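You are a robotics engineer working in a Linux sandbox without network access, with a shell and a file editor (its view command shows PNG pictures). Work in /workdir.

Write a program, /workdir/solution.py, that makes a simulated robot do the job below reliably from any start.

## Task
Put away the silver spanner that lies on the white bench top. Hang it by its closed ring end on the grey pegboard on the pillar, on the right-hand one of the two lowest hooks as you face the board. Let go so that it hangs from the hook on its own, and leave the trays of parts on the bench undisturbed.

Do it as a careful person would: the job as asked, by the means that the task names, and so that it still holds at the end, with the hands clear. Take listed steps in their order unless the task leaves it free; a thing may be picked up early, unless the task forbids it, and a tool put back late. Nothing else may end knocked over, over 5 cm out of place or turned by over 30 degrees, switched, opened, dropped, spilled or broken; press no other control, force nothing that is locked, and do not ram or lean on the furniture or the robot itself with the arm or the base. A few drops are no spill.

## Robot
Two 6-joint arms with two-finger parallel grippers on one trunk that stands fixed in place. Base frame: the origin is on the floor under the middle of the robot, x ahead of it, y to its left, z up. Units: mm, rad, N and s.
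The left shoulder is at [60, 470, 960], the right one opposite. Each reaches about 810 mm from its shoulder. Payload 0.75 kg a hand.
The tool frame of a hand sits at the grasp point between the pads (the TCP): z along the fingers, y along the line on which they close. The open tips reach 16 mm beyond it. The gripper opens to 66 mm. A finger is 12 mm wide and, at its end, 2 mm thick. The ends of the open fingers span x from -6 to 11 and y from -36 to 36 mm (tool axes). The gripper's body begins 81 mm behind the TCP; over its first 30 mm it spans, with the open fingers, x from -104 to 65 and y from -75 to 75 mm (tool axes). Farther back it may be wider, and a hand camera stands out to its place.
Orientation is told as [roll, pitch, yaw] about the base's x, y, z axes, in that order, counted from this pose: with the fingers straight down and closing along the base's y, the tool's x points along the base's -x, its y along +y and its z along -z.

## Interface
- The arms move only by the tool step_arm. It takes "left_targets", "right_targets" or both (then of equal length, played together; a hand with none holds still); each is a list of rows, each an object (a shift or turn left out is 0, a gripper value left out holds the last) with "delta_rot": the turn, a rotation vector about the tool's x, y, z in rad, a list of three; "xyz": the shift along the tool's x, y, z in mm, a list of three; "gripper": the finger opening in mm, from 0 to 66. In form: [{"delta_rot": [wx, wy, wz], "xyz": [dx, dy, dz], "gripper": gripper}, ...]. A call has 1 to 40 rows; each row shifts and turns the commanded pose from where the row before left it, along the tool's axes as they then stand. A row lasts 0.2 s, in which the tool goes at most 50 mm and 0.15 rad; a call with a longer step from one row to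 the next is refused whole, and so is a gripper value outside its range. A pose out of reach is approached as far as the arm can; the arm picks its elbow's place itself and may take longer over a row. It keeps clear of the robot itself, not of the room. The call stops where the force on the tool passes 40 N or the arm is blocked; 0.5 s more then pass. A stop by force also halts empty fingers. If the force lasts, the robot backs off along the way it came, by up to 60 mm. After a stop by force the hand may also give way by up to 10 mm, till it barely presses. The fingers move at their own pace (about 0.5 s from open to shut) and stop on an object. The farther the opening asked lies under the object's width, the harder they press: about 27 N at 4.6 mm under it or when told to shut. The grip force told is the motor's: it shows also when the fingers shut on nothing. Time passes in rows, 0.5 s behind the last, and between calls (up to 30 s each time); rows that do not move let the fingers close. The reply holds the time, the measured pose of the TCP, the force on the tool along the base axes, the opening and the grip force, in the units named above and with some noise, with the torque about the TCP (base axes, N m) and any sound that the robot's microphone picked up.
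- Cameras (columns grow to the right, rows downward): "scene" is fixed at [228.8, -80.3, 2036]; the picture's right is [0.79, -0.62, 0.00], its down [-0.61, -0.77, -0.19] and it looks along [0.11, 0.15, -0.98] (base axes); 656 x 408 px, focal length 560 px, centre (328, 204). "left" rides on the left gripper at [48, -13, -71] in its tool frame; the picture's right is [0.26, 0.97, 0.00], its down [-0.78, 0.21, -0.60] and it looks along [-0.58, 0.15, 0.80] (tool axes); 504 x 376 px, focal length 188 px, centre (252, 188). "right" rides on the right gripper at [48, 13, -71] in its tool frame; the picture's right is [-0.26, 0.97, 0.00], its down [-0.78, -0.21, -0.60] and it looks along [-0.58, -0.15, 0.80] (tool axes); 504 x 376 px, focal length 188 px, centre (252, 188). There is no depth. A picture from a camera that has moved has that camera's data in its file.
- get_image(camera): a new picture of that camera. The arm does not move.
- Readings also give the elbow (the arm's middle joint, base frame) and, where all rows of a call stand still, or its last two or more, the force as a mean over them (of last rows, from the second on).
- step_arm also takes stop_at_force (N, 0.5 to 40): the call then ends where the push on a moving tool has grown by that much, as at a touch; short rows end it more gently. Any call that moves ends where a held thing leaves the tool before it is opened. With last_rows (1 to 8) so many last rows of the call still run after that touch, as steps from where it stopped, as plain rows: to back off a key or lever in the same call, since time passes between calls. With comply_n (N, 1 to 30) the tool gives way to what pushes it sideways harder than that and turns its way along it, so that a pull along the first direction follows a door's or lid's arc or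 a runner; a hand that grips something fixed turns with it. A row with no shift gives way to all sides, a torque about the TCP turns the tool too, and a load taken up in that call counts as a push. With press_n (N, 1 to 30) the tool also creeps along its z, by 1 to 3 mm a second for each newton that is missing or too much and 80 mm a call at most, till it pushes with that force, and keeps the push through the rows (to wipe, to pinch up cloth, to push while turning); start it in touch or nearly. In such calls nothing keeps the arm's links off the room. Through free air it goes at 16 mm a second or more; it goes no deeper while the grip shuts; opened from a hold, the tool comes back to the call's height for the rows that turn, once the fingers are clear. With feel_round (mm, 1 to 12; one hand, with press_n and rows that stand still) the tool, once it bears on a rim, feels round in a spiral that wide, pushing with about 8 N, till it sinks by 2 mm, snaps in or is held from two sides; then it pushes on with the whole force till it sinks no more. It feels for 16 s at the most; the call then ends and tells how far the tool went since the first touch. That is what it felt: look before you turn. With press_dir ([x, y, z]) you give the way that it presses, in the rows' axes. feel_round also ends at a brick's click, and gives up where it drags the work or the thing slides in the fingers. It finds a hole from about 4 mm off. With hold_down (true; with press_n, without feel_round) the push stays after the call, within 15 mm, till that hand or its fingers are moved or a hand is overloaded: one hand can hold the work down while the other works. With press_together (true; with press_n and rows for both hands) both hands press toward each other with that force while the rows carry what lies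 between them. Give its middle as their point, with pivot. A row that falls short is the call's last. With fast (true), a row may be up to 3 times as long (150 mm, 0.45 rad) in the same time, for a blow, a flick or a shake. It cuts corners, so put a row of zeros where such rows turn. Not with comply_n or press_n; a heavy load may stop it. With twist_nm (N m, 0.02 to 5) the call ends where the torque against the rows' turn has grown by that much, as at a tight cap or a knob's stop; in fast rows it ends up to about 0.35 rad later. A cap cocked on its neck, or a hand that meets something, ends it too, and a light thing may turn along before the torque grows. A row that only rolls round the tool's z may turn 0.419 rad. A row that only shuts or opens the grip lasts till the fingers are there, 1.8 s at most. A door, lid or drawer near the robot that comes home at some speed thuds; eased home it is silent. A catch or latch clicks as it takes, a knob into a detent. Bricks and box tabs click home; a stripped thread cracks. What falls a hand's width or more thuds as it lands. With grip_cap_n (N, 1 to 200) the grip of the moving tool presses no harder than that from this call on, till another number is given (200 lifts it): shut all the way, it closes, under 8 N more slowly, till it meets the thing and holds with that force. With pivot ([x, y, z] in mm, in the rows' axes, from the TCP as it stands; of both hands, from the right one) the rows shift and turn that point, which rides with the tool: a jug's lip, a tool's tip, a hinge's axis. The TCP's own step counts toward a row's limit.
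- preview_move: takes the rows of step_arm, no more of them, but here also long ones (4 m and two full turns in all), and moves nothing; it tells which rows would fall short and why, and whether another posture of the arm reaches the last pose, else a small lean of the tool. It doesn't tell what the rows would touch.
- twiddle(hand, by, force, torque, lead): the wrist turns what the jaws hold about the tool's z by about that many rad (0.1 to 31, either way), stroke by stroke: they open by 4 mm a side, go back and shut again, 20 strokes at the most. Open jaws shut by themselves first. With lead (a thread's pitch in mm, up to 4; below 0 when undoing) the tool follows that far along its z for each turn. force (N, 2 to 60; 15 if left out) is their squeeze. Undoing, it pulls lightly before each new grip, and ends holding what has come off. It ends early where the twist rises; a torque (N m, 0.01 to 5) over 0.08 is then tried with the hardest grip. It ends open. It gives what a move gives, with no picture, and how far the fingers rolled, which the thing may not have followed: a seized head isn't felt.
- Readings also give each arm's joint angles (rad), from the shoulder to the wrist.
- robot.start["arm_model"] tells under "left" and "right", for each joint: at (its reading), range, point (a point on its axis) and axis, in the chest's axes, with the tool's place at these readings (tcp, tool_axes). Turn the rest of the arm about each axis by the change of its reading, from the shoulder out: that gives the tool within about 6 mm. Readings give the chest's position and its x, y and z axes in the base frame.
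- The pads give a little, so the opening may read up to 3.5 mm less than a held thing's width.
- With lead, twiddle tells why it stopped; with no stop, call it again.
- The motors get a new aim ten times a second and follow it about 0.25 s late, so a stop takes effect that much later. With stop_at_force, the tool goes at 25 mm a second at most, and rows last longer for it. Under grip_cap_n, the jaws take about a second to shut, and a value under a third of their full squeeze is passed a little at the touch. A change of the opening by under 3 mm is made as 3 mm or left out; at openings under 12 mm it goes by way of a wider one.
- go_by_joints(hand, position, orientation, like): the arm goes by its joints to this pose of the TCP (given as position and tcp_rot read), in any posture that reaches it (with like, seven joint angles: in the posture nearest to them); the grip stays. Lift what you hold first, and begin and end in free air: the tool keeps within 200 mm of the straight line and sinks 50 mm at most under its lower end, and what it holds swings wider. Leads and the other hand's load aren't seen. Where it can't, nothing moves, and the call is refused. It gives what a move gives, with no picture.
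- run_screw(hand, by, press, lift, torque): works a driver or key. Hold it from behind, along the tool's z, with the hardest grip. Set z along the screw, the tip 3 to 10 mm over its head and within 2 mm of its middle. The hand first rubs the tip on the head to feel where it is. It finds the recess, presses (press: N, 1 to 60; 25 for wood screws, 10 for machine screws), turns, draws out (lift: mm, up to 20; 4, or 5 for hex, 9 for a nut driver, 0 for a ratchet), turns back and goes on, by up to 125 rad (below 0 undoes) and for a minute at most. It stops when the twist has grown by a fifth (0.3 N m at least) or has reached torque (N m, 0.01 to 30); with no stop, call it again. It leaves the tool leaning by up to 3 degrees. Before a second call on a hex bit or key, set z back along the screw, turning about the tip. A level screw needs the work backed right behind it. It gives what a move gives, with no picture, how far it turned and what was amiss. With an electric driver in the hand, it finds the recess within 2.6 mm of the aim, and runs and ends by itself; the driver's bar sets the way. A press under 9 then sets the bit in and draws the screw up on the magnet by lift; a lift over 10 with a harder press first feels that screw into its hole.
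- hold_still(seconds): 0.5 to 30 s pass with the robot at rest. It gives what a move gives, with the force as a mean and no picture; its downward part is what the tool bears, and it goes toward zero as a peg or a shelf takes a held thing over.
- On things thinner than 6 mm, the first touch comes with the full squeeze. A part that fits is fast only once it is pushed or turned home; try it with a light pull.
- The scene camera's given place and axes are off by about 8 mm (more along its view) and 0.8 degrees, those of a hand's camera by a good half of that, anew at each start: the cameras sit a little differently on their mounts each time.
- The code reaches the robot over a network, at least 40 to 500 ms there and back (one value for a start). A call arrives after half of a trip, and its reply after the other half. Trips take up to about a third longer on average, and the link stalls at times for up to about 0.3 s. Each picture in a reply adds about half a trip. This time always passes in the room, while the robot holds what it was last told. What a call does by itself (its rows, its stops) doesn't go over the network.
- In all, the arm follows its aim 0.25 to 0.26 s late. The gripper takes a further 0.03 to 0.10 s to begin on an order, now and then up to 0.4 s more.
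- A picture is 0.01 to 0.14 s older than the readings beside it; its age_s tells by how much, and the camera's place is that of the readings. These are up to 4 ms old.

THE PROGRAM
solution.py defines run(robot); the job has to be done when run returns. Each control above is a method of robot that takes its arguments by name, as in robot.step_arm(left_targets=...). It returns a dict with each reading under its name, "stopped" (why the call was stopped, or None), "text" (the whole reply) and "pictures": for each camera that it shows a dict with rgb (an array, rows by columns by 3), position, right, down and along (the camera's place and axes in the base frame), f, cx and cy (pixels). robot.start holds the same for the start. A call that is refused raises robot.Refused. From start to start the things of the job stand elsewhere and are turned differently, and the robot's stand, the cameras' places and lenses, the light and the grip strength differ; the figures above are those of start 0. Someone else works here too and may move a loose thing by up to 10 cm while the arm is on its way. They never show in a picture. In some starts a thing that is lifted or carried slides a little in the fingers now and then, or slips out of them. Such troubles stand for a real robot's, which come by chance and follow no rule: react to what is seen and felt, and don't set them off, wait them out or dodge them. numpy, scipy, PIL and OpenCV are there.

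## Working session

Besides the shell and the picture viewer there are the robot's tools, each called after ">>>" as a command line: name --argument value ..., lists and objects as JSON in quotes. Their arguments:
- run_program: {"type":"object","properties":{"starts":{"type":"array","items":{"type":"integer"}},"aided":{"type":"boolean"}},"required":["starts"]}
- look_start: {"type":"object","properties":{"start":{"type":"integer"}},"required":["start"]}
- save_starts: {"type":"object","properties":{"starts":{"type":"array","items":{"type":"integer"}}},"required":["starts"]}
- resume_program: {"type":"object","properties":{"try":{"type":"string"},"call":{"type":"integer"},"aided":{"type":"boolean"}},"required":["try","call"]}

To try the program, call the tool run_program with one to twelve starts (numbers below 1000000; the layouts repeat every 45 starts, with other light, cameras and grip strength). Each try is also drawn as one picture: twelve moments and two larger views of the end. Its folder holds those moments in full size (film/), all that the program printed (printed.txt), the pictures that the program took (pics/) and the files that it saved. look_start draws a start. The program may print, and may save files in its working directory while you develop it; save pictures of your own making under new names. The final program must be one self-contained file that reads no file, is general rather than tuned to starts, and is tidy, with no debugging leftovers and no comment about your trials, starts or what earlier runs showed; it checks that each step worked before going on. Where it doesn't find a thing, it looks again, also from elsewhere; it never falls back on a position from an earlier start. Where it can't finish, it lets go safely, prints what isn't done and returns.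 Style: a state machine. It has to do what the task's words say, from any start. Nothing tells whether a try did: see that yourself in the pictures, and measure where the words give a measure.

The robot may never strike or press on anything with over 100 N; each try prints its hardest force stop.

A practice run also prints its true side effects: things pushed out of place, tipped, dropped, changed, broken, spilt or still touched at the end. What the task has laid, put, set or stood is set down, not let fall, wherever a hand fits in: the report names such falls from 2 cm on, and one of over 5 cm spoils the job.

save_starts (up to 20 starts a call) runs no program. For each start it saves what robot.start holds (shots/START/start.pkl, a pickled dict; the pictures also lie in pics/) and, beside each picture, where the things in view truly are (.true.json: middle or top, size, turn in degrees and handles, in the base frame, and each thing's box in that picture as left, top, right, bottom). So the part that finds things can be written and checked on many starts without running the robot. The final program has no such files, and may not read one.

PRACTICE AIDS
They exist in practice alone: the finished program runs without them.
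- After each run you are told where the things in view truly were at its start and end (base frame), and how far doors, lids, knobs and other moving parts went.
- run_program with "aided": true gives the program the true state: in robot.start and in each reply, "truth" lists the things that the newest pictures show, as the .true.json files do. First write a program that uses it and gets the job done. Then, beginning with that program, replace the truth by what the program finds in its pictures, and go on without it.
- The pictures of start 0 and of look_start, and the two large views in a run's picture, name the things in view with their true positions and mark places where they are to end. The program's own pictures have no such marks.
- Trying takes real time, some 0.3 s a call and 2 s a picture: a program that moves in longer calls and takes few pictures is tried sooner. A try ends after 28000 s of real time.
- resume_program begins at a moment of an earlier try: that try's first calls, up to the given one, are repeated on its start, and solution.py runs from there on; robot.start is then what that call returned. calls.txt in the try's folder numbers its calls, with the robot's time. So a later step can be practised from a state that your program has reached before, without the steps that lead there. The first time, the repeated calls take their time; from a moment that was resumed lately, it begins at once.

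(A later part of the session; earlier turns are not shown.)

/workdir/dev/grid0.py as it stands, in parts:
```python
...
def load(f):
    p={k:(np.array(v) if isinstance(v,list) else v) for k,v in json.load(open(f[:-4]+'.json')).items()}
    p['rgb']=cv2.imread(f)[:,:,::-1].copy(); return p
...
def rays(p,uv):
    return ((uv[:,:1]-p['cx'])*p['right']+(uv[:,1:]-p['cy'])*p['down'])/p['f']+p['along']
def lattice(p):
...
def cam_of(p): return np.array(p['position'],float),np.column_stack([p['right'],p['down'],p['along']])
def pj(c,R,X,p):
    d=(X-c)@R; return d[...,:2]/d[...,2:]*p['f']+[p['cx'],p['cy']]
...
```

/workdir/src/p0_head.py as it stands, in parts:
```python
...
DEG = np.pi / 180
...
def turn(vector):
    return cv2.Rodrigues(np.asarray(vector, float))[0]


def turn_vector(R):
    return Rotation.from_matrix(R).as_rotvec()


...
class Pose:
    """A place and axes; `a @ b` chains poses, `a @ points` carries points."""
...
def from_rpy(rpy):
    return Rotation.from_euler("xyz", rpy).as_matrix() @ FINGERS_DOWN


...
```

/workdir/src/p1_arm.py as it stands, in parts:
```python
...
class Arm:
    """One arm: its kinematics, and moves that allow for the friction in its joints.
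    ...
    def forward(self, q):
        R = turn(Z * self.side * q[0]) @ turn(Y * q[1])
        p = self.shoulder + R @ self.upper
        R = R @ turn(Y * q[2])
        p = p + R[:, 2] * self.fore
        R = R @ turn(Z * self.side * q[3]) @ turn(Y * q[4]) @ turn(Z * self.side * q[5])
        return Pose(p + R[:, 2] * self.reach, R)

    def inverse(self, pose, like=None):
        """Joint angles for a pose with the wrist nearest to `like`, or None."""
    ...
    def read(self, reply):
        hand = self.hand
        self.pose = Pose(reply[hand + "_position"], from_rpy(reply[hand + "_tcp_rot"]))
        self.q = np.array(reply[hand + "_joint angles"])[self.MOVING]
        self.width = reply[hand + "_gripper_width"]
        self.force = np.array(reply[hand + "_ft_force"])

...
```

View /workdir/v/m.png

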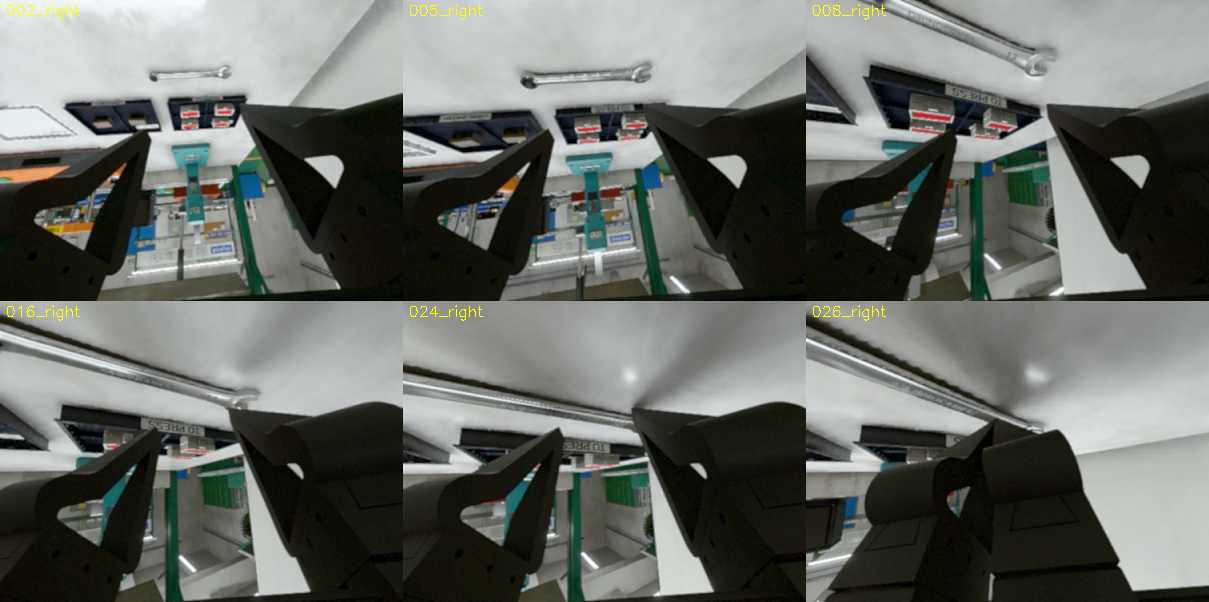

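>>> run_program --starts '[0,2,8,11,16,19]' --aided true

```text
start 0: the program ran to its end; ended at 89 s after 45 calls; force stops 0; side effects: spanner is still touched; picture: runs/008_start0/film.png
truly, at the start (base frame, mm): spanner middle [593.0, -192.0, 804.0], turned -20.0 degrees; bottom right pegboard hook top [429.0, 141.0, 1227.0], turned -90.0 degrees
truly, at the end (base frame, mm): spanner middle [543.0, -188.0, 968.0], turned -8.0 degrees; bottom right pegboard hook top [429.0, 141.0, 1227.0], turned -90.0 degrees; unlocked pin housing middle [810.0, -203.0, 815.0], turned -94.0 degrees; unlocked pin housing middle [811.0, -297.0, 815.0], turned -87.0 degrees; parts tray middle [840.0, -250.0, 808.0], turned -90.0 degrees; machine fan switch middle [682.0, -10.0, 1255.0], turned to -0.0 degrees (shut 0.0, open 90.0); unlocked pin housing middle [870.0, -203.0, 815.0], turned -90.0 degrees; unlocked pin housing middle [871.0, -298.0, 815.0], turned -94.0 degrees; aisle fan switch middle [778.0, -10.0, 1255.0], turned to 0.0 degrees (shut 0.0, open 90.0); unpressed network jack middle [840.0, -443.0, 813.0], turned -94.0 degrees; parts tray middle [840.0, -490.0, 808.0], turned -90.0 degrees
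truly, parts that move: machine fan switch turns from 0 (shut) to 90 (open) degrees: -0 at the start, -0 to -0 on the way, -0 at the end; aisle fan switch turns from 0 (shut) to 90 (open) degrees: 0 at the start, 0 to 0 on the way, 0 at the end
15. -200.  814.] err [0.2 2.3 3.6] [ 0.4  0.  -0.1] q [ 0.52  0.85  1.11 -0.3   0.82  0.85] lag [  3.  -5. -10.   5.  21. -10.] F [-3.  1.  9.]
  mv r 4 [ 615. -200.  809.] err [1.9 3.  8.6] [ 0.8 -0.5 -0.5] q [ 0.52  0.86  1.11 -0.3   0.8   0.86] lag [  4. -11. -11.   1.  19.   2.] F [ 0.  4. 15.]
down [593.0, -192.0, 804.0] -20.0 1 50.5
shut [597.0, -189.0, 804.0] -8.0 1 13.6
  mv r 9 [ 615. -200.  859.] err [-0.1  0.4 -2.6] [-0.  -0.2  0.1] q [ 0.52  0.79  1.09 -0.28  0.9   0.82] lag [ -2.  46.  10. -10.   2.   6.] F [ -1.  -0. -10.]
up40 [593.0, -189.0, 844.0] -8.0 1 13.3
  mv r 9 [ 565. -200.  969.] err [1.7 2.7 2.4] [ 0.3 -0.4  0.3] q [ 0.57  0.53  1.17 -0.27  1.08  0.82] lag [ -2.  46. -13.  -4.   9.   0.] F [17. 10. -3.]
up150 [545.0, -188.0, 959.0] -8.0 1 13.3
  mv l 3 [ 279.  470. 1180.] err [-4.3 -0.4  6.4] [ 0.1 -1.4 -0.1] q [ 0.   -0.39  1.53  0.    1.99 -0.  ] lag [ 5. 18.  8. -2. -2.  1.] F [ 0. -0. -9.]
  mv l 43 [ 229.  341. 1197.] err [-1.5  0.5  1.7] [-0.2 -0.6 -0.5] q [ 1.82 -0.78  2.41 -1.57  1.81 -1.51] lag [11. 11.  0. -4. 13.  3.] F [-5. -7.  3.]
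  mv l 10 [ 299.  221. 1207.] err [ 1.5  0.7 -2.4] [0.3 0.5 0.1] q [ 1.34 -0.22  2.29 -2.05  1.59 -1.03] lag [ 5. -7. 11.  2. -4. -8.] F [-3. 13. -2.]
board [543.0, -188.0, 962.0] -8.0 1 66.1
  mv l 17 [ 329.  141. 1247.] err [-0.7 -1.2 -2.3] [ 0.5 -0.3  0.3] q [ 1.32 -0.03  1.38 -1.09  1.45 -1.89] lag [ 12.  -1.  15. -14.   5.  10.] F [ -4.  15. -12.]
board [543.0, -188.0, 963.0] -8.0 1 66.1
  mv l 16 [ 329.  141. 1227.] err [ 2.1 -2.7 -2.1] [0.5 0.3 0. ] q [ 1.16 -0.32  2.13 -2.1   0.75 -1.02] lag [  9.  24.  -6.   5.   8. -14.] F [  4. -14.   4.]
board [543.0, -188.0, 964.0] -8.0 0 66.1
  mv l 16 [ 329.  181. 1187.] err [0.5 2.8 0.5] [0.2 0.2 0.2] q [ 1.31  0.07  1.97 -1.88  1.73 -1.13] lag [  6.  -5.  17. -10.   0.   1.] F [-4. 13. -2.]
board [543.0, -188.0, 965.0] -8.0 0 66.1
  mv l 15 [ 319.  181. 1227.] err [ 0.4 -0.7 -0.9] [-0.4  0.2  0.2] q [ 1.37 -0.2   1.9  -1.6   1.37 -2.13] lag [ 5. 27. 11. -8. 11.  6.] F [ 1.  2. -9.]
board [543.0, -188.0, 966.0] -8.0 0 66.1
  mv l 27 [ 319.  181. 1227.] err [ 0.1 -0.7  0.2] [-0.4 -0.5 -0.3] q [ 1.37 -0.2   1.91 -1.61  1.37 -0.73] lag [ 4. 27. -3. -3.  8. -2.] F [ 3. -9.  3.]
board [543.0, -188.0, 967.0] -8.0 0 66.1
  mv l 16 [ 329.  141. 1187.] err [ 1.4  0.8 -1.8] [0.4 0.3 0.6] q [ 1.32  0.05  2.   -1.98  1.53 -1.05] lag [ 2.  2. -5.  4.  2. -0.] F [ 0. -0.  6.]
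board [543.0, -188.0, 967.0] -8.0 1 66.1
end [543.0, -188.0, 967.0] -8.0 1 13.3

start 2: the program crashed; ended at 35 s after 24 calls; force stops 0; side effects: none; picture: runs/008_start2/film.png
truly, at the start (base frame, mm): spanner middle [535.0, -173.0, 804.0], turned 85.0 degrees; bottom right pegboard hook top [379.0, 191.0, 1227.0], turned -90.0 degrees
truly, at the end (base frame, mm): spanner middle [597.0, -180.0, 804.0], turned 87.0 degrees; bottom right pegboard hook top [379.0, 191.0, 1227.0], turned -90.0 degrees; unlocked pin housing middle [760.0, -153.0, 815.0], turned -94.0 degrees; unlocked pin housing middle [761.0, -247.0, 815.0], turned -87.0 degrees; parts tray middle [790.0, -200.0, 808.0], turned -90.0 degrees; unlocked pin housing middle [820.0, -153.0, 815.0], turned -90.0 degrees; unlocked pin housing middle [821.0, -248.0, 815.0], turned -94.0 degrees; unpressed network jack middle [790.0, -393.0, 813.0], turned -94.0 degrees
 1 65.9
  mv r 9 [ 538. -147.  838.] err [0.8 1.7 2.2] [ 0.4 -0.1  0. ] q [ 0.53  0.79  1.1   0.21  1.07 -0.86] lag [ 2.  1. -9. -8.  7.  1.] F [6. 4. 6.]
  mv r 2 [ 538. -147.  838.] err [ 0.7 -1.1 -1.5] [ 0.  -0.  -0.4] q [ 0.53  0.79  1.11  0.21  1.06 -0.86] lag [ -1.   1.  -5. -10.   2.   4.] F [-2. -1.  3.]
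pre20 [597.0, -180.0, 804.0] 87.0 1 50.0
  mv r 4 [ 538. -147.  828.] err [ 1.  -1.1  2.5] [ 0.1 -0.1 -0.4] q [ 0.53  0.8   1.12  0.21  1.04 -0.86] lag [ -2.  -5.  -2. -13.   3.   8.] F [4. 3. 6.]
  mv r 4 [ 538. -147.  823.] err [ 1.1 -0.9  1.1] [ 0.  -0.  -0.4] q [ 0.53  0.81  1.12  0.21  1.03 -0.87] lag [ -2.  -2.  -5. -13.   2.   6.] F [2. 1. 6.]
  mv r 3 [ 538. -147.  818.] err [ 1.4 -0.7  0.6] [ 0.  -0.  -0.4] q [ 0.53  0.82  1.12  0.21  1.02 -0.87] lag [ -2.   1.  -6. -12.   4.   8.] F [4. 2. 4.]
  mv r 3 [ 538. -147.  813.] err [ 1.8 -0.6  3.3] [ 0.1 -0.2 -0.4] q [ 0.53  0.82  1.12  0.21  1.01 -0.87] lag [ -2.  -5.  -9. -14.   6.   9.] F [12.  6. 11.]
  mv r 4 [ 538. -147.  808.] err [ 2.1 -0.6  8.2] [ 0.1 -0.2 -0.5] q [ 0.53  0.82  1.12  0.22  1.01 -0.87] lag [ -2. -12.  -9. -13.  13.  12.] F [ 6.  2. 15.]
down [597.0, -180.0, 804.0] 87.0 1 49.0
shut [597.0, -180.0, 804.0] 87.0 1 0.0
  mv r 10 [ 538. -147.  858.] err [-0.9 -0.8 -4.3] [-0.2  0.7 -0.1] q [ 0.53  0.78  1.08  0.21  1.12 -0.85] lag [-0. 47. -2. -8.  4. -0.] F [-3. -2. -9.]
up40 [597.0, -180.0, 804.0] 87.0 1 0.0
  mv r 9 [ 488. -147.  968.] err [1.5 0.7 0.9] [ 0.2 -0.  -0.2] q [ 0.58  0.52  1.15  0.18  1.28 -0.76] lag [ -1.  42. -14.  -9.   2.   5.] F [20. 12.  0.]
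up150 [597.0, -180.0, 804.0] 87.0 1 0.0
  mv l 6 [ 229.  470. 1180.] err [-6.4  0.9  4.8] [-0.2 -1.7  0.1] q [-0.01 -0.56  1.65  0.    2.03 -0.01] lag [-5.  8. -3.  3. -4. -3.] F [ 8. -0.  8.]
Traceback (most recent call last):
  File "solution.py", line 253, in run
    try: run2(robot)
         ~~~~^^^^^^^
  File "solution.py", line 288, in run2
    L.swing(L.inverse(Pose(hook+[-200,200,-30],frame(X,Z))))
    ~~~~~~~^^^^^^^^^^^^^^^^^^^^^^^^^^^^^^^^^^^^^^^^^^^^^^^^^
  File "solution.py", line 201, in swing
    way = [self.forward(self.q + (goal - self.q) * s) for s in np.linspace(0, 1, 9)]
                                  ~~~~~^~~~~~~~
TypeError: unsupported operand type(s) for -: 'NoneType' and 'float'

start 8: the program ran to its end; ended at 37 s after 21 calls; force stops 0; side effects: none; picture: runs/008_start8/film.png
truly, at the start (base frame, mm): spanner middle [614.0, -308.0, 804.0], turned 116.0 degrees; bottom right pegboard hook top [429.0, 41.0, 1227.0], turned -90.0 degrees
truly, at the end (base frame, mm): spanner middle [617.0, -304.0, 804.0], turned 137.0 degrees; bottom right pegboard hook top [429.0, 41.0, 1227.0], turned -90.0 degrees; unlocked pin housing middle [810.0, -303.0, 815.0], turned -94.0 degrees; unlocked pin housing middle [811.0, -397.0, 815.0], turned -87.0 degrees; parts tray middle [840.0, -350.0, 808.0], turned -90.0 degrees; unlocked pin housing middle [870.0, -303.0, 815.0], turned -90.0 degrees; parts tray middle [840.0, -590.0, 808.0], turned -90.0 degrees; unpressed network jack middle [841.0, -637.0, 813.0], turned -87.0 degrees; machine fan switch middle [682.0, -110.0, 1255.0], turned to -0.0 degrees (shut 0.0, open 90.0)
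truly, parts that move: machine fan switch turns from 0 (shut) to 90 (open) degrees: -0 at the start, -0 to -0 on the way, -0 at the end; aisle fan switch turns from 0 (shut) to 90 (open) degrees: 0 at the start, 0 to 0 on the way, 0 at the end
  mv r 14 [ 513. -317. 1044.] err [ 1.8 -1.1  4.2] [-0.5 -0.5 -0.4] q [ 0.33  0.23  1.33 -0.02  1.31  0.06] lag [-2.  2.  1. -4. 13.  3.] F [-15.  -6.  -5.]
look340 [614.0, -308.0, 804.0] 116.0 1 66.1
  mv r 7 [ 577. -311.  931.] err [-0.3 -2.1  0.4] [-0.4 -0.4 -0.2] q [ 0.3   0.5   1.31 -0.02  1.06  0.02] lag [  5.  -4.  10. -15.   6.  12.] F [-18.  -5.  -1.]
look210 [614.0, -308.0, 804.0] 116.0 1 66.1
grasp 3.4 [ 0.38  0.84  1.09 -0.25  1.07  1.34] (1, 15, 15, -4)
  mv r 16 [ 609. -296.  878.] err [ 0.6 -0.7 -1. ] [-0.2  0.4  0.3] q [ 0.38  0.78  1.01 -0.24  1.22  1.29] lag [-4.  5. -3. -2.  7. -7.] F [-16.  -8.   0.]
  mv r 2 [ 609. -296.  878.] err [-0.4  1.1 -4.2] [-0.1  0.3  0.1] q [ 0.39  0.78  1.02 -0.24  1.21  1.3 ] lag [ -2.  47. -10.  -2.   8.  -7.] F [27. 10. -1.]
  mv r 2 [ 609. -296.  878.] err [ 0.9 -0.6  0.6] [ 0.1 -0.3 -0.4] q [ 0.38  0.76  1.02 -0.24  1.21  1.3 ] lag [ 2. 45. -9. -2.  3. -1.] F [18.  7. -4.]
pre [614.0, -308.0, 804.0] 116.0 1 66.1
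  mv r 9 [ 609. -296.  838.] err [ 0.1 -0.   2.7] [ 0.5 -0.3 -0.5] q [ 0.38  0.8   1.08 -0.24  1.11  1.33] lag [-5. -3. -3.  5.  3. -1.] F [4. 1. 6.]
  mv r 2 [ 609. -296.  838.] err [-1.3 -0.4 -2.7] [-0.6  0.2  0.3] q [ 0.39  0.82  1.08 -0.26  1.12  1.32] lag [-2.  0.  1. -4.  4.  8.] F [-21.  -9.   0.]
  mv r 2 [ 609. -296.  838.] err [-1.4  1.1 -0.8] [ 0.2  0.2 -0.3] q [ 0.39  0.81  1.07 -0.24  1.12  1.33] lag [ 3. 43.  2. -8.  7.  2.] F [ 9.  4. -6.]
pre20 [614.0, -308.0, 804.0] 116.0 1 49.9
  mv r 4 [ 609. -296.  828.] err [-0.4 -1.6  0.5] [ 0.   0.3 -0.2] q [ 0.38  0.83  1.08 -0.25  1.1   1.33] lag [ 1.  1. -6. -0. 10. -3.] F [-2. -0.  5.]
  mv r 3 [ 609. -296.  823.] err [-1.  -0.9 -0.2] [-0.2  0.5 -0.2] q [ 0.38  0.83  1.08 -0.25  1.1   1.33] lag [-3.  2. -9. -2. 16.  1.] F [-7. -4.  4.]
  mv r 3 [ 609. -296.  818.] err [-0.3 -0.3  0.2] [-0.2  0.4 -0. ] q [ 0.38  0.84  1.08 -0.25  1.09  1.33] lag [ -4.   4. -13.  -2.  16.  -2.] F [-4. -2.  5.]
  mv r 3 [ 609. -296.  813.] err [ 0.2 -0.   5.1] [-0.3  0.2  0.1] q [ 0.39  0.84  1.08 -0.26  1.08  1.34] lag [ -2.  -1. -16.  -6.  21.  -3.] F [-1. -2.  9.]
down [614.0, -308.0, 804.0] 116.0 1 50.5
shut [619.0, -306.0, 804.0] 135.0 1 13.3
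TROUBLE the right arm stopped: stopped in row 10 (right hand): the held thing left the tool; the commanded pose is now the measured one

start 11: the program ran to its end; ended at 70 s after 40 calls; force stops 0; side effects: spanner is still touched; picture: runs/008_start11/film.png
truly, at the start (base frame, mm): spanner middle [517.0, -197.0, 804.0], turned 1.0 degrees; bottom right pegboard hook top [379.0, 141.0, 1227.0], turned -90.0 degrees
truly, at the end (base frame, mm): spanner middle [466.0, -197.0, 963.0], turned 0.0 degrees; bottom right pegboard hook top [379.0, 141.0, 1227.0], turned -90.0 degrees; unlocked pin housing middle [760.0, -203.0, 815.0], turned -94.0 degrees; unlocked pin housing middle [761.0, -297.0, 815.0], turned -87.0 degrees; parts tray middle [790.0, -250.0, 808.0], turned -90.0 degrees; machine fan switch middle [632.0, -10.0, 1255.0], turned to -0.0 degrees (shut 0.0, open 90.0); unlocked pin housing middle [820.0, -203.0, 815.0], turned -90.0 degrees; unlocked pin housing middle [821.0, -298.0, 815.0], turned -94.0 degrees; unpressed network jack middle [790.0, -443.0, 813.0], turned -94.0 degrees
truly, parts that move: machine fan switch turns from 0 (shut) to 90 (open) degrees: -0 at the start, -0 to -0 on the way, -0 at the end
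 3. -2.] F [-14.  -9.   2.]
  mv r 4 [ 541. -197.  816.] err [1.5 0.8 3.3] [ 0.3 -0.3 -0.1] q [ 0.53  0.81  1.13 -0.04  1.13  0.53] lag [-4. -3.  2. -4.  7. -2.] F [-9. -7.  4.]
  mv r 4 [ 541. -197.  811.] err [0.8 1.6 5.1] [ 0.2 -0.6 -0.1] q [ 0.53  0.81  1.13 -0.05  1.11  0.54] lag [-2. -8. -3. -7.  5.  3.] F [ 4.  2. 10.]
down [517.0, -197.0, 804.0] 1.0 1 50.1
shut [517.0, -198.0, 804.0] 0.0 2 13.4
  mv r 9 [ 541. -197.  856.] err [-3.  1. -2.] [-0.2 -0.1 -0. ] q [ 0.54  0.75  1.1  -0.05  1.21  0.54] lag [  1.  42.  13. -12.  -4.   9.] F [ 0. -1. -8.]
up40 [513.0, -196.0, 842.0] 0.0 2 13.4
  mv r 9 [ 491. -197.  966.] err [-0.3 -0.5 -0.9] [-0.   0.1  0. ] q [ 0.58  0.5   1.17 -0.05  1.4   0.57] lag [-1. 46.  1. -6.  4. -2.] F [ 4.  2. -8.]
up150 [465.0, -198.0, 953.0] 0.0 2 13.4
  mv l 6 [ 229.  470. 1180.] err [-6.   0.1  6.1] [ 0.  -1.9 -0.1] q [-0.   -0.56  1.64  0.    2.03 -0.  ] lag [-3.  9. -9. -0. -3. -6.] F [10.  1. 10.]
  mv l 43 [ 179.  341. 1197.] err [-1.7  0.2  0.4] [ 0.3 -0.9 -0.2] q [ 2.14 -0.69  2.38 -1.52  2.14 -1.45] lag [ 8. 12. -1. -4.  8.  1.] F [-4. -8.  4.]
  mv l 10 [ 249.  221. 1207.] err [ 2.1 -0.1 -1.1] [0.1 0.1 0.1] q [ 1.53 -0.24  2.31 -1.97  1.74 -1.1 ] lag [-0. -5. 18. -5.  5. -3.] F [-3. 12. -2.]
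board [466.0, -197.0, 959.0] 0.0 2 65.9
  mv l 17 [ 279.  141. 1247.] err [-4.5 -5.   0.6] [-0.3 -0.4 -0.6] q [ 1.47 -0.06  1.4  -1.13  1.57 -1.82] lag [ 16.   2.  13. -14.   5.   9.] F [  0.  15. -12.]
board [466.0, -197.0, 960.0] 0.0 2 65.9
  mv l 16 [ 279.  141. 1227.] err [ 4.6  0.7 -3.6] [0.5 0.4 0.8] q [ 1.35 -0.37  2.18 -1.97  0.92 -1.14] lag [ 4. 22. -1. -1.  4. -6.] F [  0. -15.   4.]
board [466.0, -197.0, 960.0] 0.0 2 65.9
  mv l 16 [ 279.  181. 1187.] err [1.1 0.5 0.5] [-0.3  0.4 -0.2] q [ 1.46  0.04  2.   -1.82  1.85 -1.16] lag [ 1. -3. 14. -9. -6. -6.] F [-1. 15. -1.]
board [466.0, -197.0, 961.0] 0.0 2 65.9
  mv l 16 [ 269.  181. 1227.] err [-1.2 -0.6 -2.5] [ 0.5 -0.2  0.1] q [ 1.54 -0.22  1.93 -1.58  1.55 -2.14] lag [  4.  25.  21. -12.   8.   9.] F [-1. -1. -9.]
board [466.0, -197.0, 962.0] 0.0 2 65.9
  mv l 27 [ 269.  181. 1227.] err [-1.1 -0.4  2.9] [-0.9  0.4 -0.2] q [ 1.54 -0.23  1.91 -1.57  1.54 -0.74] lag [ 7. 21. 11. -4.  7. -7.] F [-0. -9.  1.]
board [466.0, -197.0, 963.0] 0.0 2 65.9
  mv l 16 [ 279.  141. 1187.] err [0.5 2.7 1.6] [0.1 0.1 0.5] q [ 1.48  0.01  2.04 -1.92  1.66 -1.09] lag [ 6. -8.  3.  2. -1. -2.] F [ 0. -2.  6.]
board [466.0, -197.0, 963.0] 0.0 2 65.9
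end [466.0, -197.0, 963.0] 0.0 2 13.4

start 16: the program ran to its end; ended at 32 s after 21 calls; force stops 0; side effects: spanner is still touched; picture: runs/008_start16/film.png
truly, at the start (base frame, mm): spanner middle [431.0, -112.0, 804.0], turned 79.0 degrees; bottom right pegboard hook top [229.0, 141.0, 1227.0], turned -90.0 degrees
truly, at the end (base frame, mm): spanner middle [382.0, -110.0, 950.0], turned 79.0 degrees; bottom right pegboard hook top [229.0, 141.0, 1227.0], turned -90.0 degrees; unlocked pin housing middle [610.0, -203.0, 815.0], turned -94.0 degrees; unlocked pin housing middle [611.0, -297.0, 815.0], turned -87.0 degrees; parts tray middle [640.0, -250.0, 808.0], turned -90.0 degrees; unlocked pin housing middle [670.0, -203.0, 815.0], turned -90.0 degrees; unlocked pin housing middle [671.0, -298.0, 815.0], turned -94.0 degrees
  mv r 18 [ 377. -137. 1057.] err [ 1.7 -0.3  3.7] [-0.3 -0.8 -0.2] q [ 0.82  0.29  1.18 -0.02  1.58  0.05] lag [-1.  1.  2. -5. 12.  1.] F [-13. -15.  -9.]
look340 [431.0, -112.0, 804.0] 79.0 1 65.9
  mv r 7 [ 416. -117.  935.] err [2.4 0.4 2.1] [ 0.1 -0.6  0.3] q [ 0.78  0.48  1.3  -0.    1.26  0.01] lag [  4.  -1. -11.  -9.   9.   1.] F [3. 4. 7.]
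look210 [431.0, -112.0, 804.0] 79.0 1 65.9
grasp 0.2 [ 0.79  0.79  1.17  0.    1.18 -0.59] (-1, 0, 0, 0)
  mv r 9 [435. -92. 876.] err [-1.  -1.3 -1. ] [-0.5  0.4 -0.3] q [ 0.79  0.71  1.1   0.    1.34 -0.59] lag [-2.  1. -1. -9.  6.  4.] F [-12. -14.   0.]
  mv r 2 [435. -92. 876.] err [ 0.3  0.3 -0.7] [ 0. -0.  0.] q [ 0.79  0.71  1.1  -0.    1.33 -0.59] lag [ -2.  39. -14. -11.  11.   2.] F [ 9.  8. -2.]
pre [431.0, -112.0, 804.0] 79.0 1 65.9
  mv r 9 [435. -92. 836.] err [0.2 0.7 0.7] [ 0.1 -0.2  0. ] q [ 0.79  0.76  1.16  0.    1.22 -0.59] lag [ -0.  -1. -12.  -9.   7.   0.] F [4. 4. 6.]
pre20 [431.0, -112.0, 804.0] 79.0 1 49.9
  mv r 5 [435. -92. 826.] err [ 0.6 -1.4 -0.7] [-0.1  0.1 -0.2] q [ 0.79  0.78  1.16  0.    1.21 -0.59] lag [  2.   1. -12.  -9.  10.   2.] F [4. 4. 5.]
  mv r 3 [435. -92. 821.] err [-0.7 -2.  -2.8] [-0.1  0.1 -0.3] q [ 0.79  0.78  1.18  0.    1.18 -0.59] lag [-4. -3. -0. -9. -2.  6.] F [6. 5. 4.]
  mv r 2 [435. -92. 816.] err [-0.  -1.6  0.9] [-0.4  0.2 -0.2] q [ 0.79  0.79  1.17 -0.    1.19 -0.59] lag [ -4.  -2.  -4. -11.  17.   4.] F [-18. -19.   4.]
  mv r 3 [435. -92. 811.] err [ 0.7 -1.   5.5] [-0.3  0.2 -0.3] q [ 0.79  0.79  1.17 -0.    1.19 -0.59] lag [ -4.  -9. -19. -11.  26.   6.] F [ 3.  4. 16.]
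down [431.0, -112.0, 804.0] 79.0 1 49.3
shut [442.0, -114.0, 804.0] 78.0 1 13.1
  mv r 9 [435. -92. 856.] err [-0.4 -2.1 -7.2] [-0.6  0.4 -0.2] q [ 0.79  0.74  1.14 -0.    1.27 -0.59] lag [ -4.  48.   6. -12.   1.   3.] F [ -2.  -2. -10.]
up40 [432.0, -113.0, 837.0] 79.0 3 13.1
  mv r 9 [385. -92. 966.] err [-0.2  0.8 -4.7] [-0.6  0.4  0. ] q [ 0.86  0.53  1.14 -0.    1.49 -0.52] lag [ -0.  51.  -4. -12.  10.   4.] F [ 1. -2. -9.]
up150 [382.0, -110.0, 950.0] 79.0 4 13.1
TROUBLE the left arm cannot go straight to [ 113.  483. 1176.]

start 19: the program ran to its end; ended at 72 s after 40 calls; force stops 0; side effects: spanner is still touched; picture: runs/008_start19/film.png
truly, at the start (base frame, mm): spanner middle [575.0, -91.0, 804.0], turned 78.0 degrees; bottom right pegboard hook top [379.0, 141.0, 1227.0], turned -90.0 degrees
truly, at the end (base frame, mm): spanner middle [516.0, -89.0, 960.0], turned 62.0 degrees; bottom right pegboard hook top [379.0, 141.0, 1227.0], turned -90.0 degrees; machine fan switch middle [632.0, -10.0, 1255.0], turned to -0.0 degrees (shut 0.0, open 90.0); unlocked pin housing middle [760.0, -203.0, 815.0], turned -94.0 degrees; aisle fan switch middle [728.0, -10.0, 1255.0], turned to 0.0 degrees (shut 0.0, open 90.0); unlocked pin housing middle [820.0, -203.0, 815.0], turned -90.0 degrees; parts tray middle [790.0, -250.0, 808.0], turned -90.0 degrees; unlocked pin housing middle [761.0, -297.0, 815.0], turned -87.0 degrees; unlocked pin housing middle [821.0, -298.0, 815.0], turned -94.0 degrees
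truly, parts that move: machine fan switch turns from 0 (shut) to 90 (open) degrees: -0 at the start, -0 to -0 on the way, -0 at the end; aisle fan switch turns from 0 (shut) to 90 (open) degrees: 0 at the start, 0 to 0 on the way, 0 at the end
F [-1. -1.  6.]
  mv r 3 [578. -71. 814.] err [ 0.7 -0.2  3.9] [ 0.1 -0.1 -0.1] q [ 0.59  0.9   1.09  0.39  0.61 -0.74] lag [ -4.  -3. -15. -22.  14.  14.] F [-2. -4. 10.]
  mv r 4 [578. -71. 809.] err [1.8 0.5 9. ] [ 0.3 -0.5  0.1] q [ 0.59  0.9   1.09  0.39  0.61 -0.75] lag [ -4. -12. -14. -20.  15.  11.] F [ 2. -1. 13.]
down [575.0, -91.0, 804.0] 78.0 1 50.2
shut [568.0, -84.0, 804.0] 63.0 1 13.6
  mv r 9 [578. -71. 859.] err [-0.6  1.5 -6.2] [-0.1  0.3  0.1] q [ 0.59  0.84  1.06  0.35  0.7  -0.7 ] lag [ 3. 51. -3. -8.  9. -2.] F [ -5.  -3. -10.]
up40 [568.0, -89.0, 840.0] 63.0 1 13.6
  mv r 9 [528. -71. 969.] err [ 0.3  0.9 -3.8] [-0.2 -0.   0. ] q [ 0.65  0.56  1.18  0.26  0.83 -0.55] lag [ -1.  45. -12. -13.   6.   0.] F [19. 14. -2.]
up150 [519.0, -89.0, 953.0] 63.0 1 13.6
  mv l 6 [ 229.  470. 1180.] err [-6.1  1.2  5.4] [ 0.  -1.7 -0.1] q [-0.01 -0.56  1.65  0.    2.03 -0.01] lag [-2.  7. -5. -0. -5. -4.] F [8. 2. 9.]
  mv l 43 [ 179.  341. 1197.] err [-2.1  0.6 -0.2] [ 0.  -0.9  0.3] q [ 2.14 -0.69  2.38 -1.51  2.14 -1.44] lag [ 4. 15.  1.  2. 10.  4.] F [ 0. -6.  2.]
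  mv l 10 [ 249.  221. 1207.] err [-1.3 -4.6 -0.7] [ 0.5  0.  -0.3] q [ 1.54 -0.23  2.3  -1.97  1.75 -1.11] lag [ 6.  4.  9.  1.  9. -9.] F [-2. 10. -2.]
board [517.0, -89.0, 955.0] 63.0 1 66.1
  mv l 17 [ 279.  141. 1247.] err [-1.4  0.2  1.3] [-0.1 -0.6 -0.5] q [ 1.46 -0.08  1.42 -1.13  1.56 -1.83] lag [ 12.  -3.  20. -11.   1.   3.] F [ -1.  12. -10.]
board [517.0, -89.0, 956.0] 63.0 1 66.1
  mv l 16 [ 279.  141. 1227.] err [ 1.5 -0.  -1.1] [0.1 0.2 0.2] q [ 1.36 -0.38  2.18 -1.98  0.92 -1.13] lag [ 7. 19.  2. -1.  4. -7.] F [  1. -12.   4.]
board [516.0, -89.0, 957.0] 63.0 1 66.1
  mv l 16 [ 279.  181. 1187.] err [0.7 0.1 0.5] [-0.5  0.1  0.2] q [ 1.46  0.05  2.   -1.82  1.86 -1.15] lag [ 4.  1. 12. -7.  2. -4.] F [-1. 12. -1.]
board [516.0, -89.0, 957.0] 63.0 1 66.1
  mv l 16 [ 269.  181. 1227.] err [-0.8 -1.1 -1.3] [ 0.4 -0.1  0.3] q [ 1.54 -0.22  1.92 -1.58  1.55 -2.14] lag [ 4. 27. 11. -8. 11.  3.] F [ 0. -2. -8.]
board [516.0, -89.0, 958.0] 63.0 1 66.1
  mv l 27 [ 269.  181. 1227.] err [-1.9 -0.5 -0.7] [-0.1  0.3 -0.1] q [ 1.54 -0.22  1.92 -1.57  1.54 -0.74] lag [11. 28. -2. -4. 16. -5.] F [  0. -13.   3.]
board [516.0, -89.0, 959.0] 62.0 1 66.1
  mv l 16 [ 279.  141. 1187.] err [ 0.9  2.5 -0.2] [ 0.2 -0.1  0.5] q [ 1.47  0.02  2.04 -1.92  1.66 -1.09] lag [ 7.  2.  2. -0.  8. -1.] F [-1. -2.  4.]
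board [516.0, -89.0, 960.0] 62.0 1 66.1
end [516.0, -89.0, 960.0] 62.0 1 13.6
```

```bash
cd /workdir; cat > dev/an2.py <<'E'
import sys; sys.path.insert(0,'dev')
import grid0 as G, pickle, numpy as np
exec(open('src/p0_head.py').read()+open('src/p1_arm.py').read())
class Rb: pass
for run,s in (('007_start28',28),('008_start0',0),('008_start11',11),('008_start19',19)):
    rb=Rb(); rb.start=pickle.load(open(f'shots/{s}/start.pkl','rb')); A=Arm(rb,'left')
    obs=[]
    for e in pickle.load(open(f'runs/{run}/log.pkl','rb')):
        if e['tag']!='board': continue
        p=e['pic']; idx,uv=G.lattice(p)
        Xs=np.c_[np.zeros(len(idx)),idx*25.]; c,R=G.cam_of(p); R=Rotation.from_matrix(R).as_matrix()
        d=G.rays(p,uv); d=d/d[:,:1]; M=np.zeros((2*len(d),3)); M[0::2,0]=-d[:,1];M[1::2,0]=-d[:,2];M[0::2,1]=1;M[1::2,2]=1
        c0=np.linalg.lstsq(M,Xs[:,1:].ravel(),rcond=None)[0]
        r=least_squares(lambda x:(G.pj(x[:3],turn(x[3:]/200)@R,Xs,p)-uv).ravel(),np.r_[c0,0,0,0],loss='soft_l1',f_scale=.5)
        root=e['hook']+[54,0,14.5]; dc=r.x[:3]+root-c; dc[1:]=(dc[1:]+12.5)%25-12.5
        w=r.x[3:]/200
        obs.append((e['q'],Pose(e['p'],e['R']),c,dc,w))
        print(s,len(idx),'dcam',dc.round(1),'rot base',(w/DEG).round(1),'tool',(e['R'].T@w/DEG).round(1))
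    def f(x):
        out=[]
        for q,P,c,dc,w in obs:
            T=A.forward(q+x[:6]*DEG)@A.forward(q).inverse()
            out+=list((T@(c+P.R@x[6:9])-c-dc))+list((turn_vector(T.R)+P.R@x[9:12]*DEG-w)/DEG*3)
        return np.r_[out,x[:6]/3,x[6:9]/4,x[9:]/.5]
    r=least_squares(f,np.zeros(12)); print(' fit dq',r.x[:6].round(1),'mount',r.x[6:].round(1),'rms',np.sqrt(np.mean(r.fun**2)).round(2))
E
python3 dev/an2.py
```

```text
28 194 dcam [-10.7 -11.1   8. ] rot base [ 0.1 -3.6 -3. ] tool [-2.7  3.7 -1.1]
28 113 dcam [-4.2 -5.5 10.6] rot base [ 0.9 -3.4  0.7] tool [1.  3.4 0.4]
28 44 dcam [-10.1 -10.3   7.7] rot base [ 1.  -3.1 -1.5] tool [-1.8  2.2  2.2]
28 172 dcam [-11.1 -12.4   9. ] rot base [ 0.3 -3.9 -2.6] tool [-2.2  3.9 -1.6]
28 166 dcam [-8.9 -9.1  8.4] rot base [ 0.2 -3.9 -1.2] tool [1.6 3.8 0.2]
28 139 dcam [-5.9 -6.3 11.1] rot base [ 0.3 -4.  -1.1] tool [-3.5  2.3  0.3]
28 129 dcam [-12.3 -11.4   8.7] rot base [ 0.2 -3.6 -2.7] tool [-2.5  3.7 -0.7]
 fit dq [ 1.1  0.5 -0.4 -4.1  0.6  0.5] mount [ 2.5  2.1  0.6  0.1 -0.1 -0.1] rms 0.45
0 171 dcam [ 4.  -4.8 -2.1] rot base [4.3 1.9 2.9] tool [ 0.8 -2.   5.1]
0 106 dcam [ 0.5 -6.6 -2.8] rot base [ 3.4  1.3 -2.7] tool [-1.  -1.3  4.2]
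0 64 dcam [-0.  -2.9 -1.2] rot base [3.6 0.  1.1] tool [ 0.6 -1.8  3.2]
0 142 dcam [ 6.1 -4.2 -1.9] rot base [4.1 3.1 2.5] tool [ 0.7 -1.9  5.3]
0 152 dcam [ 1.6 -4.5 -9.3] rot base [ 4.4  1.9 -0.3] tool [-1.4 -1.3  4.4]
0 131 dcam [ 0.5 -3.7  1. ] rot base [4.3 1.5 0.4] tool [ 1.3 -1.   4.3]
0 125 dcam [ 4.3 -3.5 -2.3] rot base [4.4 2.  2.6] tool [ 0.9 -2.   5. ]
 fit dq [-0.4 -0.2  0.1  2.1 -0.6 -4.8] mount [ 0.1  3.7 -0.9 -0.   0.2  0.1] rms 0.59
11 182 dcam [-0.7 -8.1  1.7] rot base [ 4.3  0.4 -0.7] tool [-2.5 -0.4  3.6]
11 107 dcam [-3.3 -6.1 -0.6] rot base [ 2.7 -0.8 -3.4] tool [-2.   0.7  3.9]
11 56 dcam [ -4.7 -11.    0.1] rot base [ 4.4 -1.5 -1.3] tool [-2.1 -0.8  4.3]
11 144 dcam [ 0.4 -6.4  2.3] rot base [ 3.9  1.4 -1. ] tool [-2.3 -0.4  3.6]
11 156 dcam [-2.1 -6.6 -1.2] rot base [ 3.9  0.  -1.6] tool [-1.3  1.1  3.9]
11 133 dcam [-0.5 -7.1  2. ] rot base [ 3.9 -0.7 -2.7] tool [-2.5 -1.3  3.9]
11 123 dcam [-1.1 -7.7  1.6] rot base [ 4.3  0.5 -0.9] tool [-2.3 -0.4  3.8]
 fit dq [ 1.  -0.1  0.1 -0.7 -1.  -3.8] mount [-1.5 -0.1  4.2 -0.2 -0.6  0.1] rms 0.64
19 204 dcam [-2.4 -0.5  8. ] rot base [-4.5 -6.3 -4. ] tool [-1.7  6.4 -5.7]
19 117 dcam [3.6 4.5 5.6] rot base [-1.8 -4.6  4.1] tool [ 3.1  4.6 -3.3]
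19 53 dcam [5.5 7.6 5.9] rot base [-3.9 -4.2 -3.8] tool [-3.5  5.5 -1.9]
19 179 dcam [-5.8 -1.7  7.8] rot base [-3.5 -7.6 -3.3] tool [-1.3  6.4 -6.2]
19 163 dcam [ 1.4  1.7 11.5] rot base [-3.8 -5.8  0.4] tool [ 4.   4.2 -3.8]
19 141 dcam [ 2.9 -0.2  6.1] rot base [-3.8 -6.1  0.7] tool [-3.4  5.1 -3.8]
19 134 dcam [-4.5 -1.8  8.5] rot base [-4.1 -6.5 -3.4] tool [-1.7  6.5 -5.1]
 fit dq [-0.2  1.1 -0.5 -5.2  2.   4.7] mount [ 0.4 -1.7  3.9 -1.1  0.7 -0.1] rms 2.15
```

```bash
cd /workdir; python3 - <<'E'
import cv2,numpy as np,pickle
ims=[]
for f in ('runs/005_start1/pics/063_right.png','runs/005_start1/pics/008_left.png'):
    im=cv2.imread(f); im=(255*(im/255.)**0.5).astype(np.uint8)
    c=cv2.resize(im[110:260,130:390],None,fx=5,fy=5,interpolation=cv2.INTER_CUBIC)
    ims.append(c)
cv2.imwrite('v/m.png',np.vstack(ims))
E
```

```text
(no output)
```

View /workdir/v/m.png

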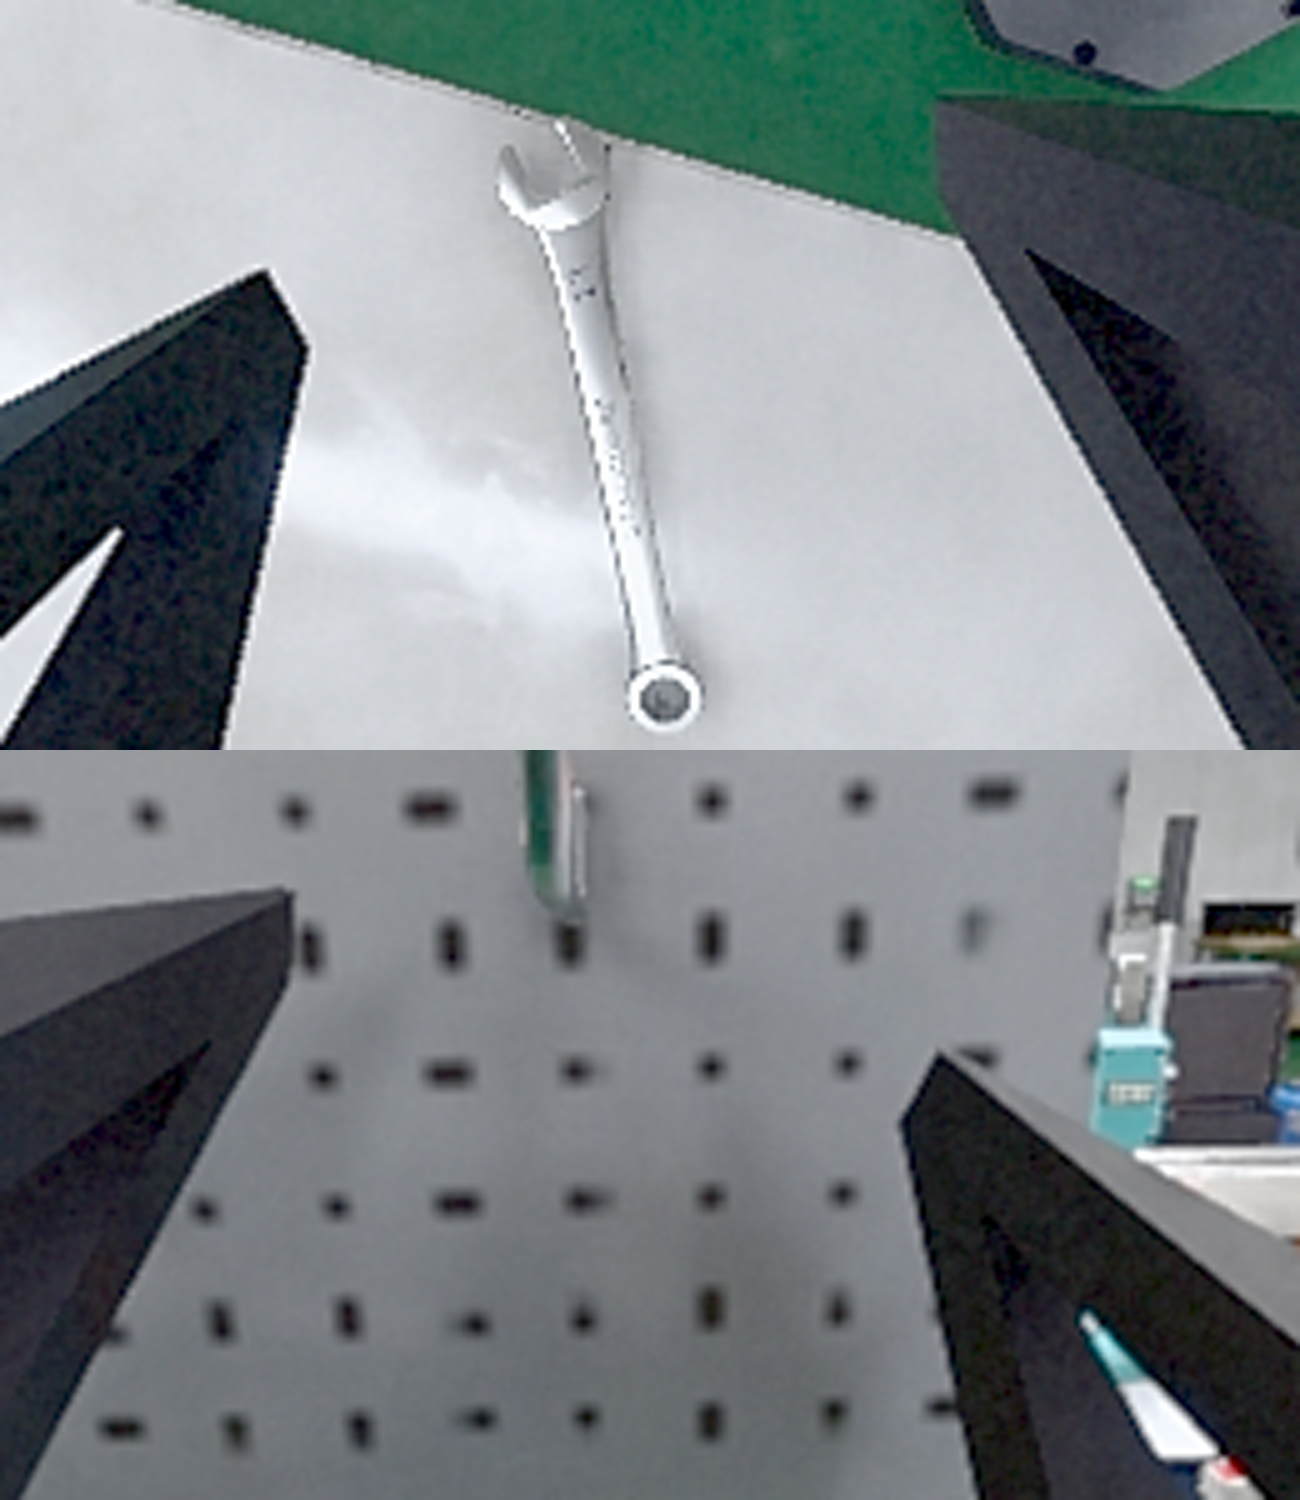

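```bash
cd /workdir; cat > dev/fing0.py <<'E'
import pickle
exec(open('src/p0_head.py').read())
np.set_printoptions(suppress=True,precision=1)
st=pickle.load(open('shots/1/start.pkl','rb'))
def px(x,y,off=0): return np.array([130+x/5,110+(y-off)/5])
pts={'right':[(-1,px(267,270),px(308,350),px(222,745),px(0,408)),(1,px(935,97),px(942,200),px(1250,748),px(1298,116))],
     'left':[(-1,px(292,888,750),px(292,975,750),px(20,1495,750),px(0,920,750)),(1,px(940,1050,750),px(901,1125,750),px(975,1495,750),px(1298,1240,750))]}
for h,L in pts.items():
    p=st['pictures'][h]; T=Pose(st[h+'_position'],from_rpy(st[h+'_tcp_rot']))
    M=T.inverse()@Pose(p['position'],np.column_stack([p['right'],p['down'],p['along']]))
    def pj(c,P):
        d=(np.array(P)-c)@M.R; return d[:2]/d[2]*188.1+[252,188]
    r=least_squares(lambda c:np.concatenate([np.r_[pj(c,[6,s*33.3,16])-A,pj(c,[-6,s*33,16])-B] for s,A,B,_,_ in L]),M.p)
    print(h,r.x-M.p,r.fun)
    for s,A,B,C,D in L:
        ray=lambda u:M.R@np.r_[(u-[252,188])/188.1,1]
        d=ray(C); P=r.x+d*(s*33-r.x[1])/d[1]; print('  lower',P)
        k=(-P[0]-6)/(16-P[2]); d=ray(D); t=(6+k*(16-r.x[2])-r.x[0])/(d[0]+k*d[2]); print('  outer',r.x+t*d)
E
python3 dev/fing0.py
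```

```text
right [-6.2 -0.   2.9] [-1.2 -2.1  1.6  0.8  0.2 -0.9 -0.5  2.3]
  lower [-13.8 -33.  -26.1]
  outer [ 11.1 -43.4 -11.5]
  lower [ -9.1  33.  -40. ]
  outer [ 7.2 51.6 -5.5]
left [-1.9 -0.7  1.2] [ 0.6 -1.6 -0.3  3.4  1.1 -2.3 -1.6  0.6]
  lower [ -8.4 -33.  -38.8]
  outer [  6.9 -49.1  -4.5]
  lower [-13.6  33.  -24.8]
  outer [ 12.1  48.8 -16.9]
```

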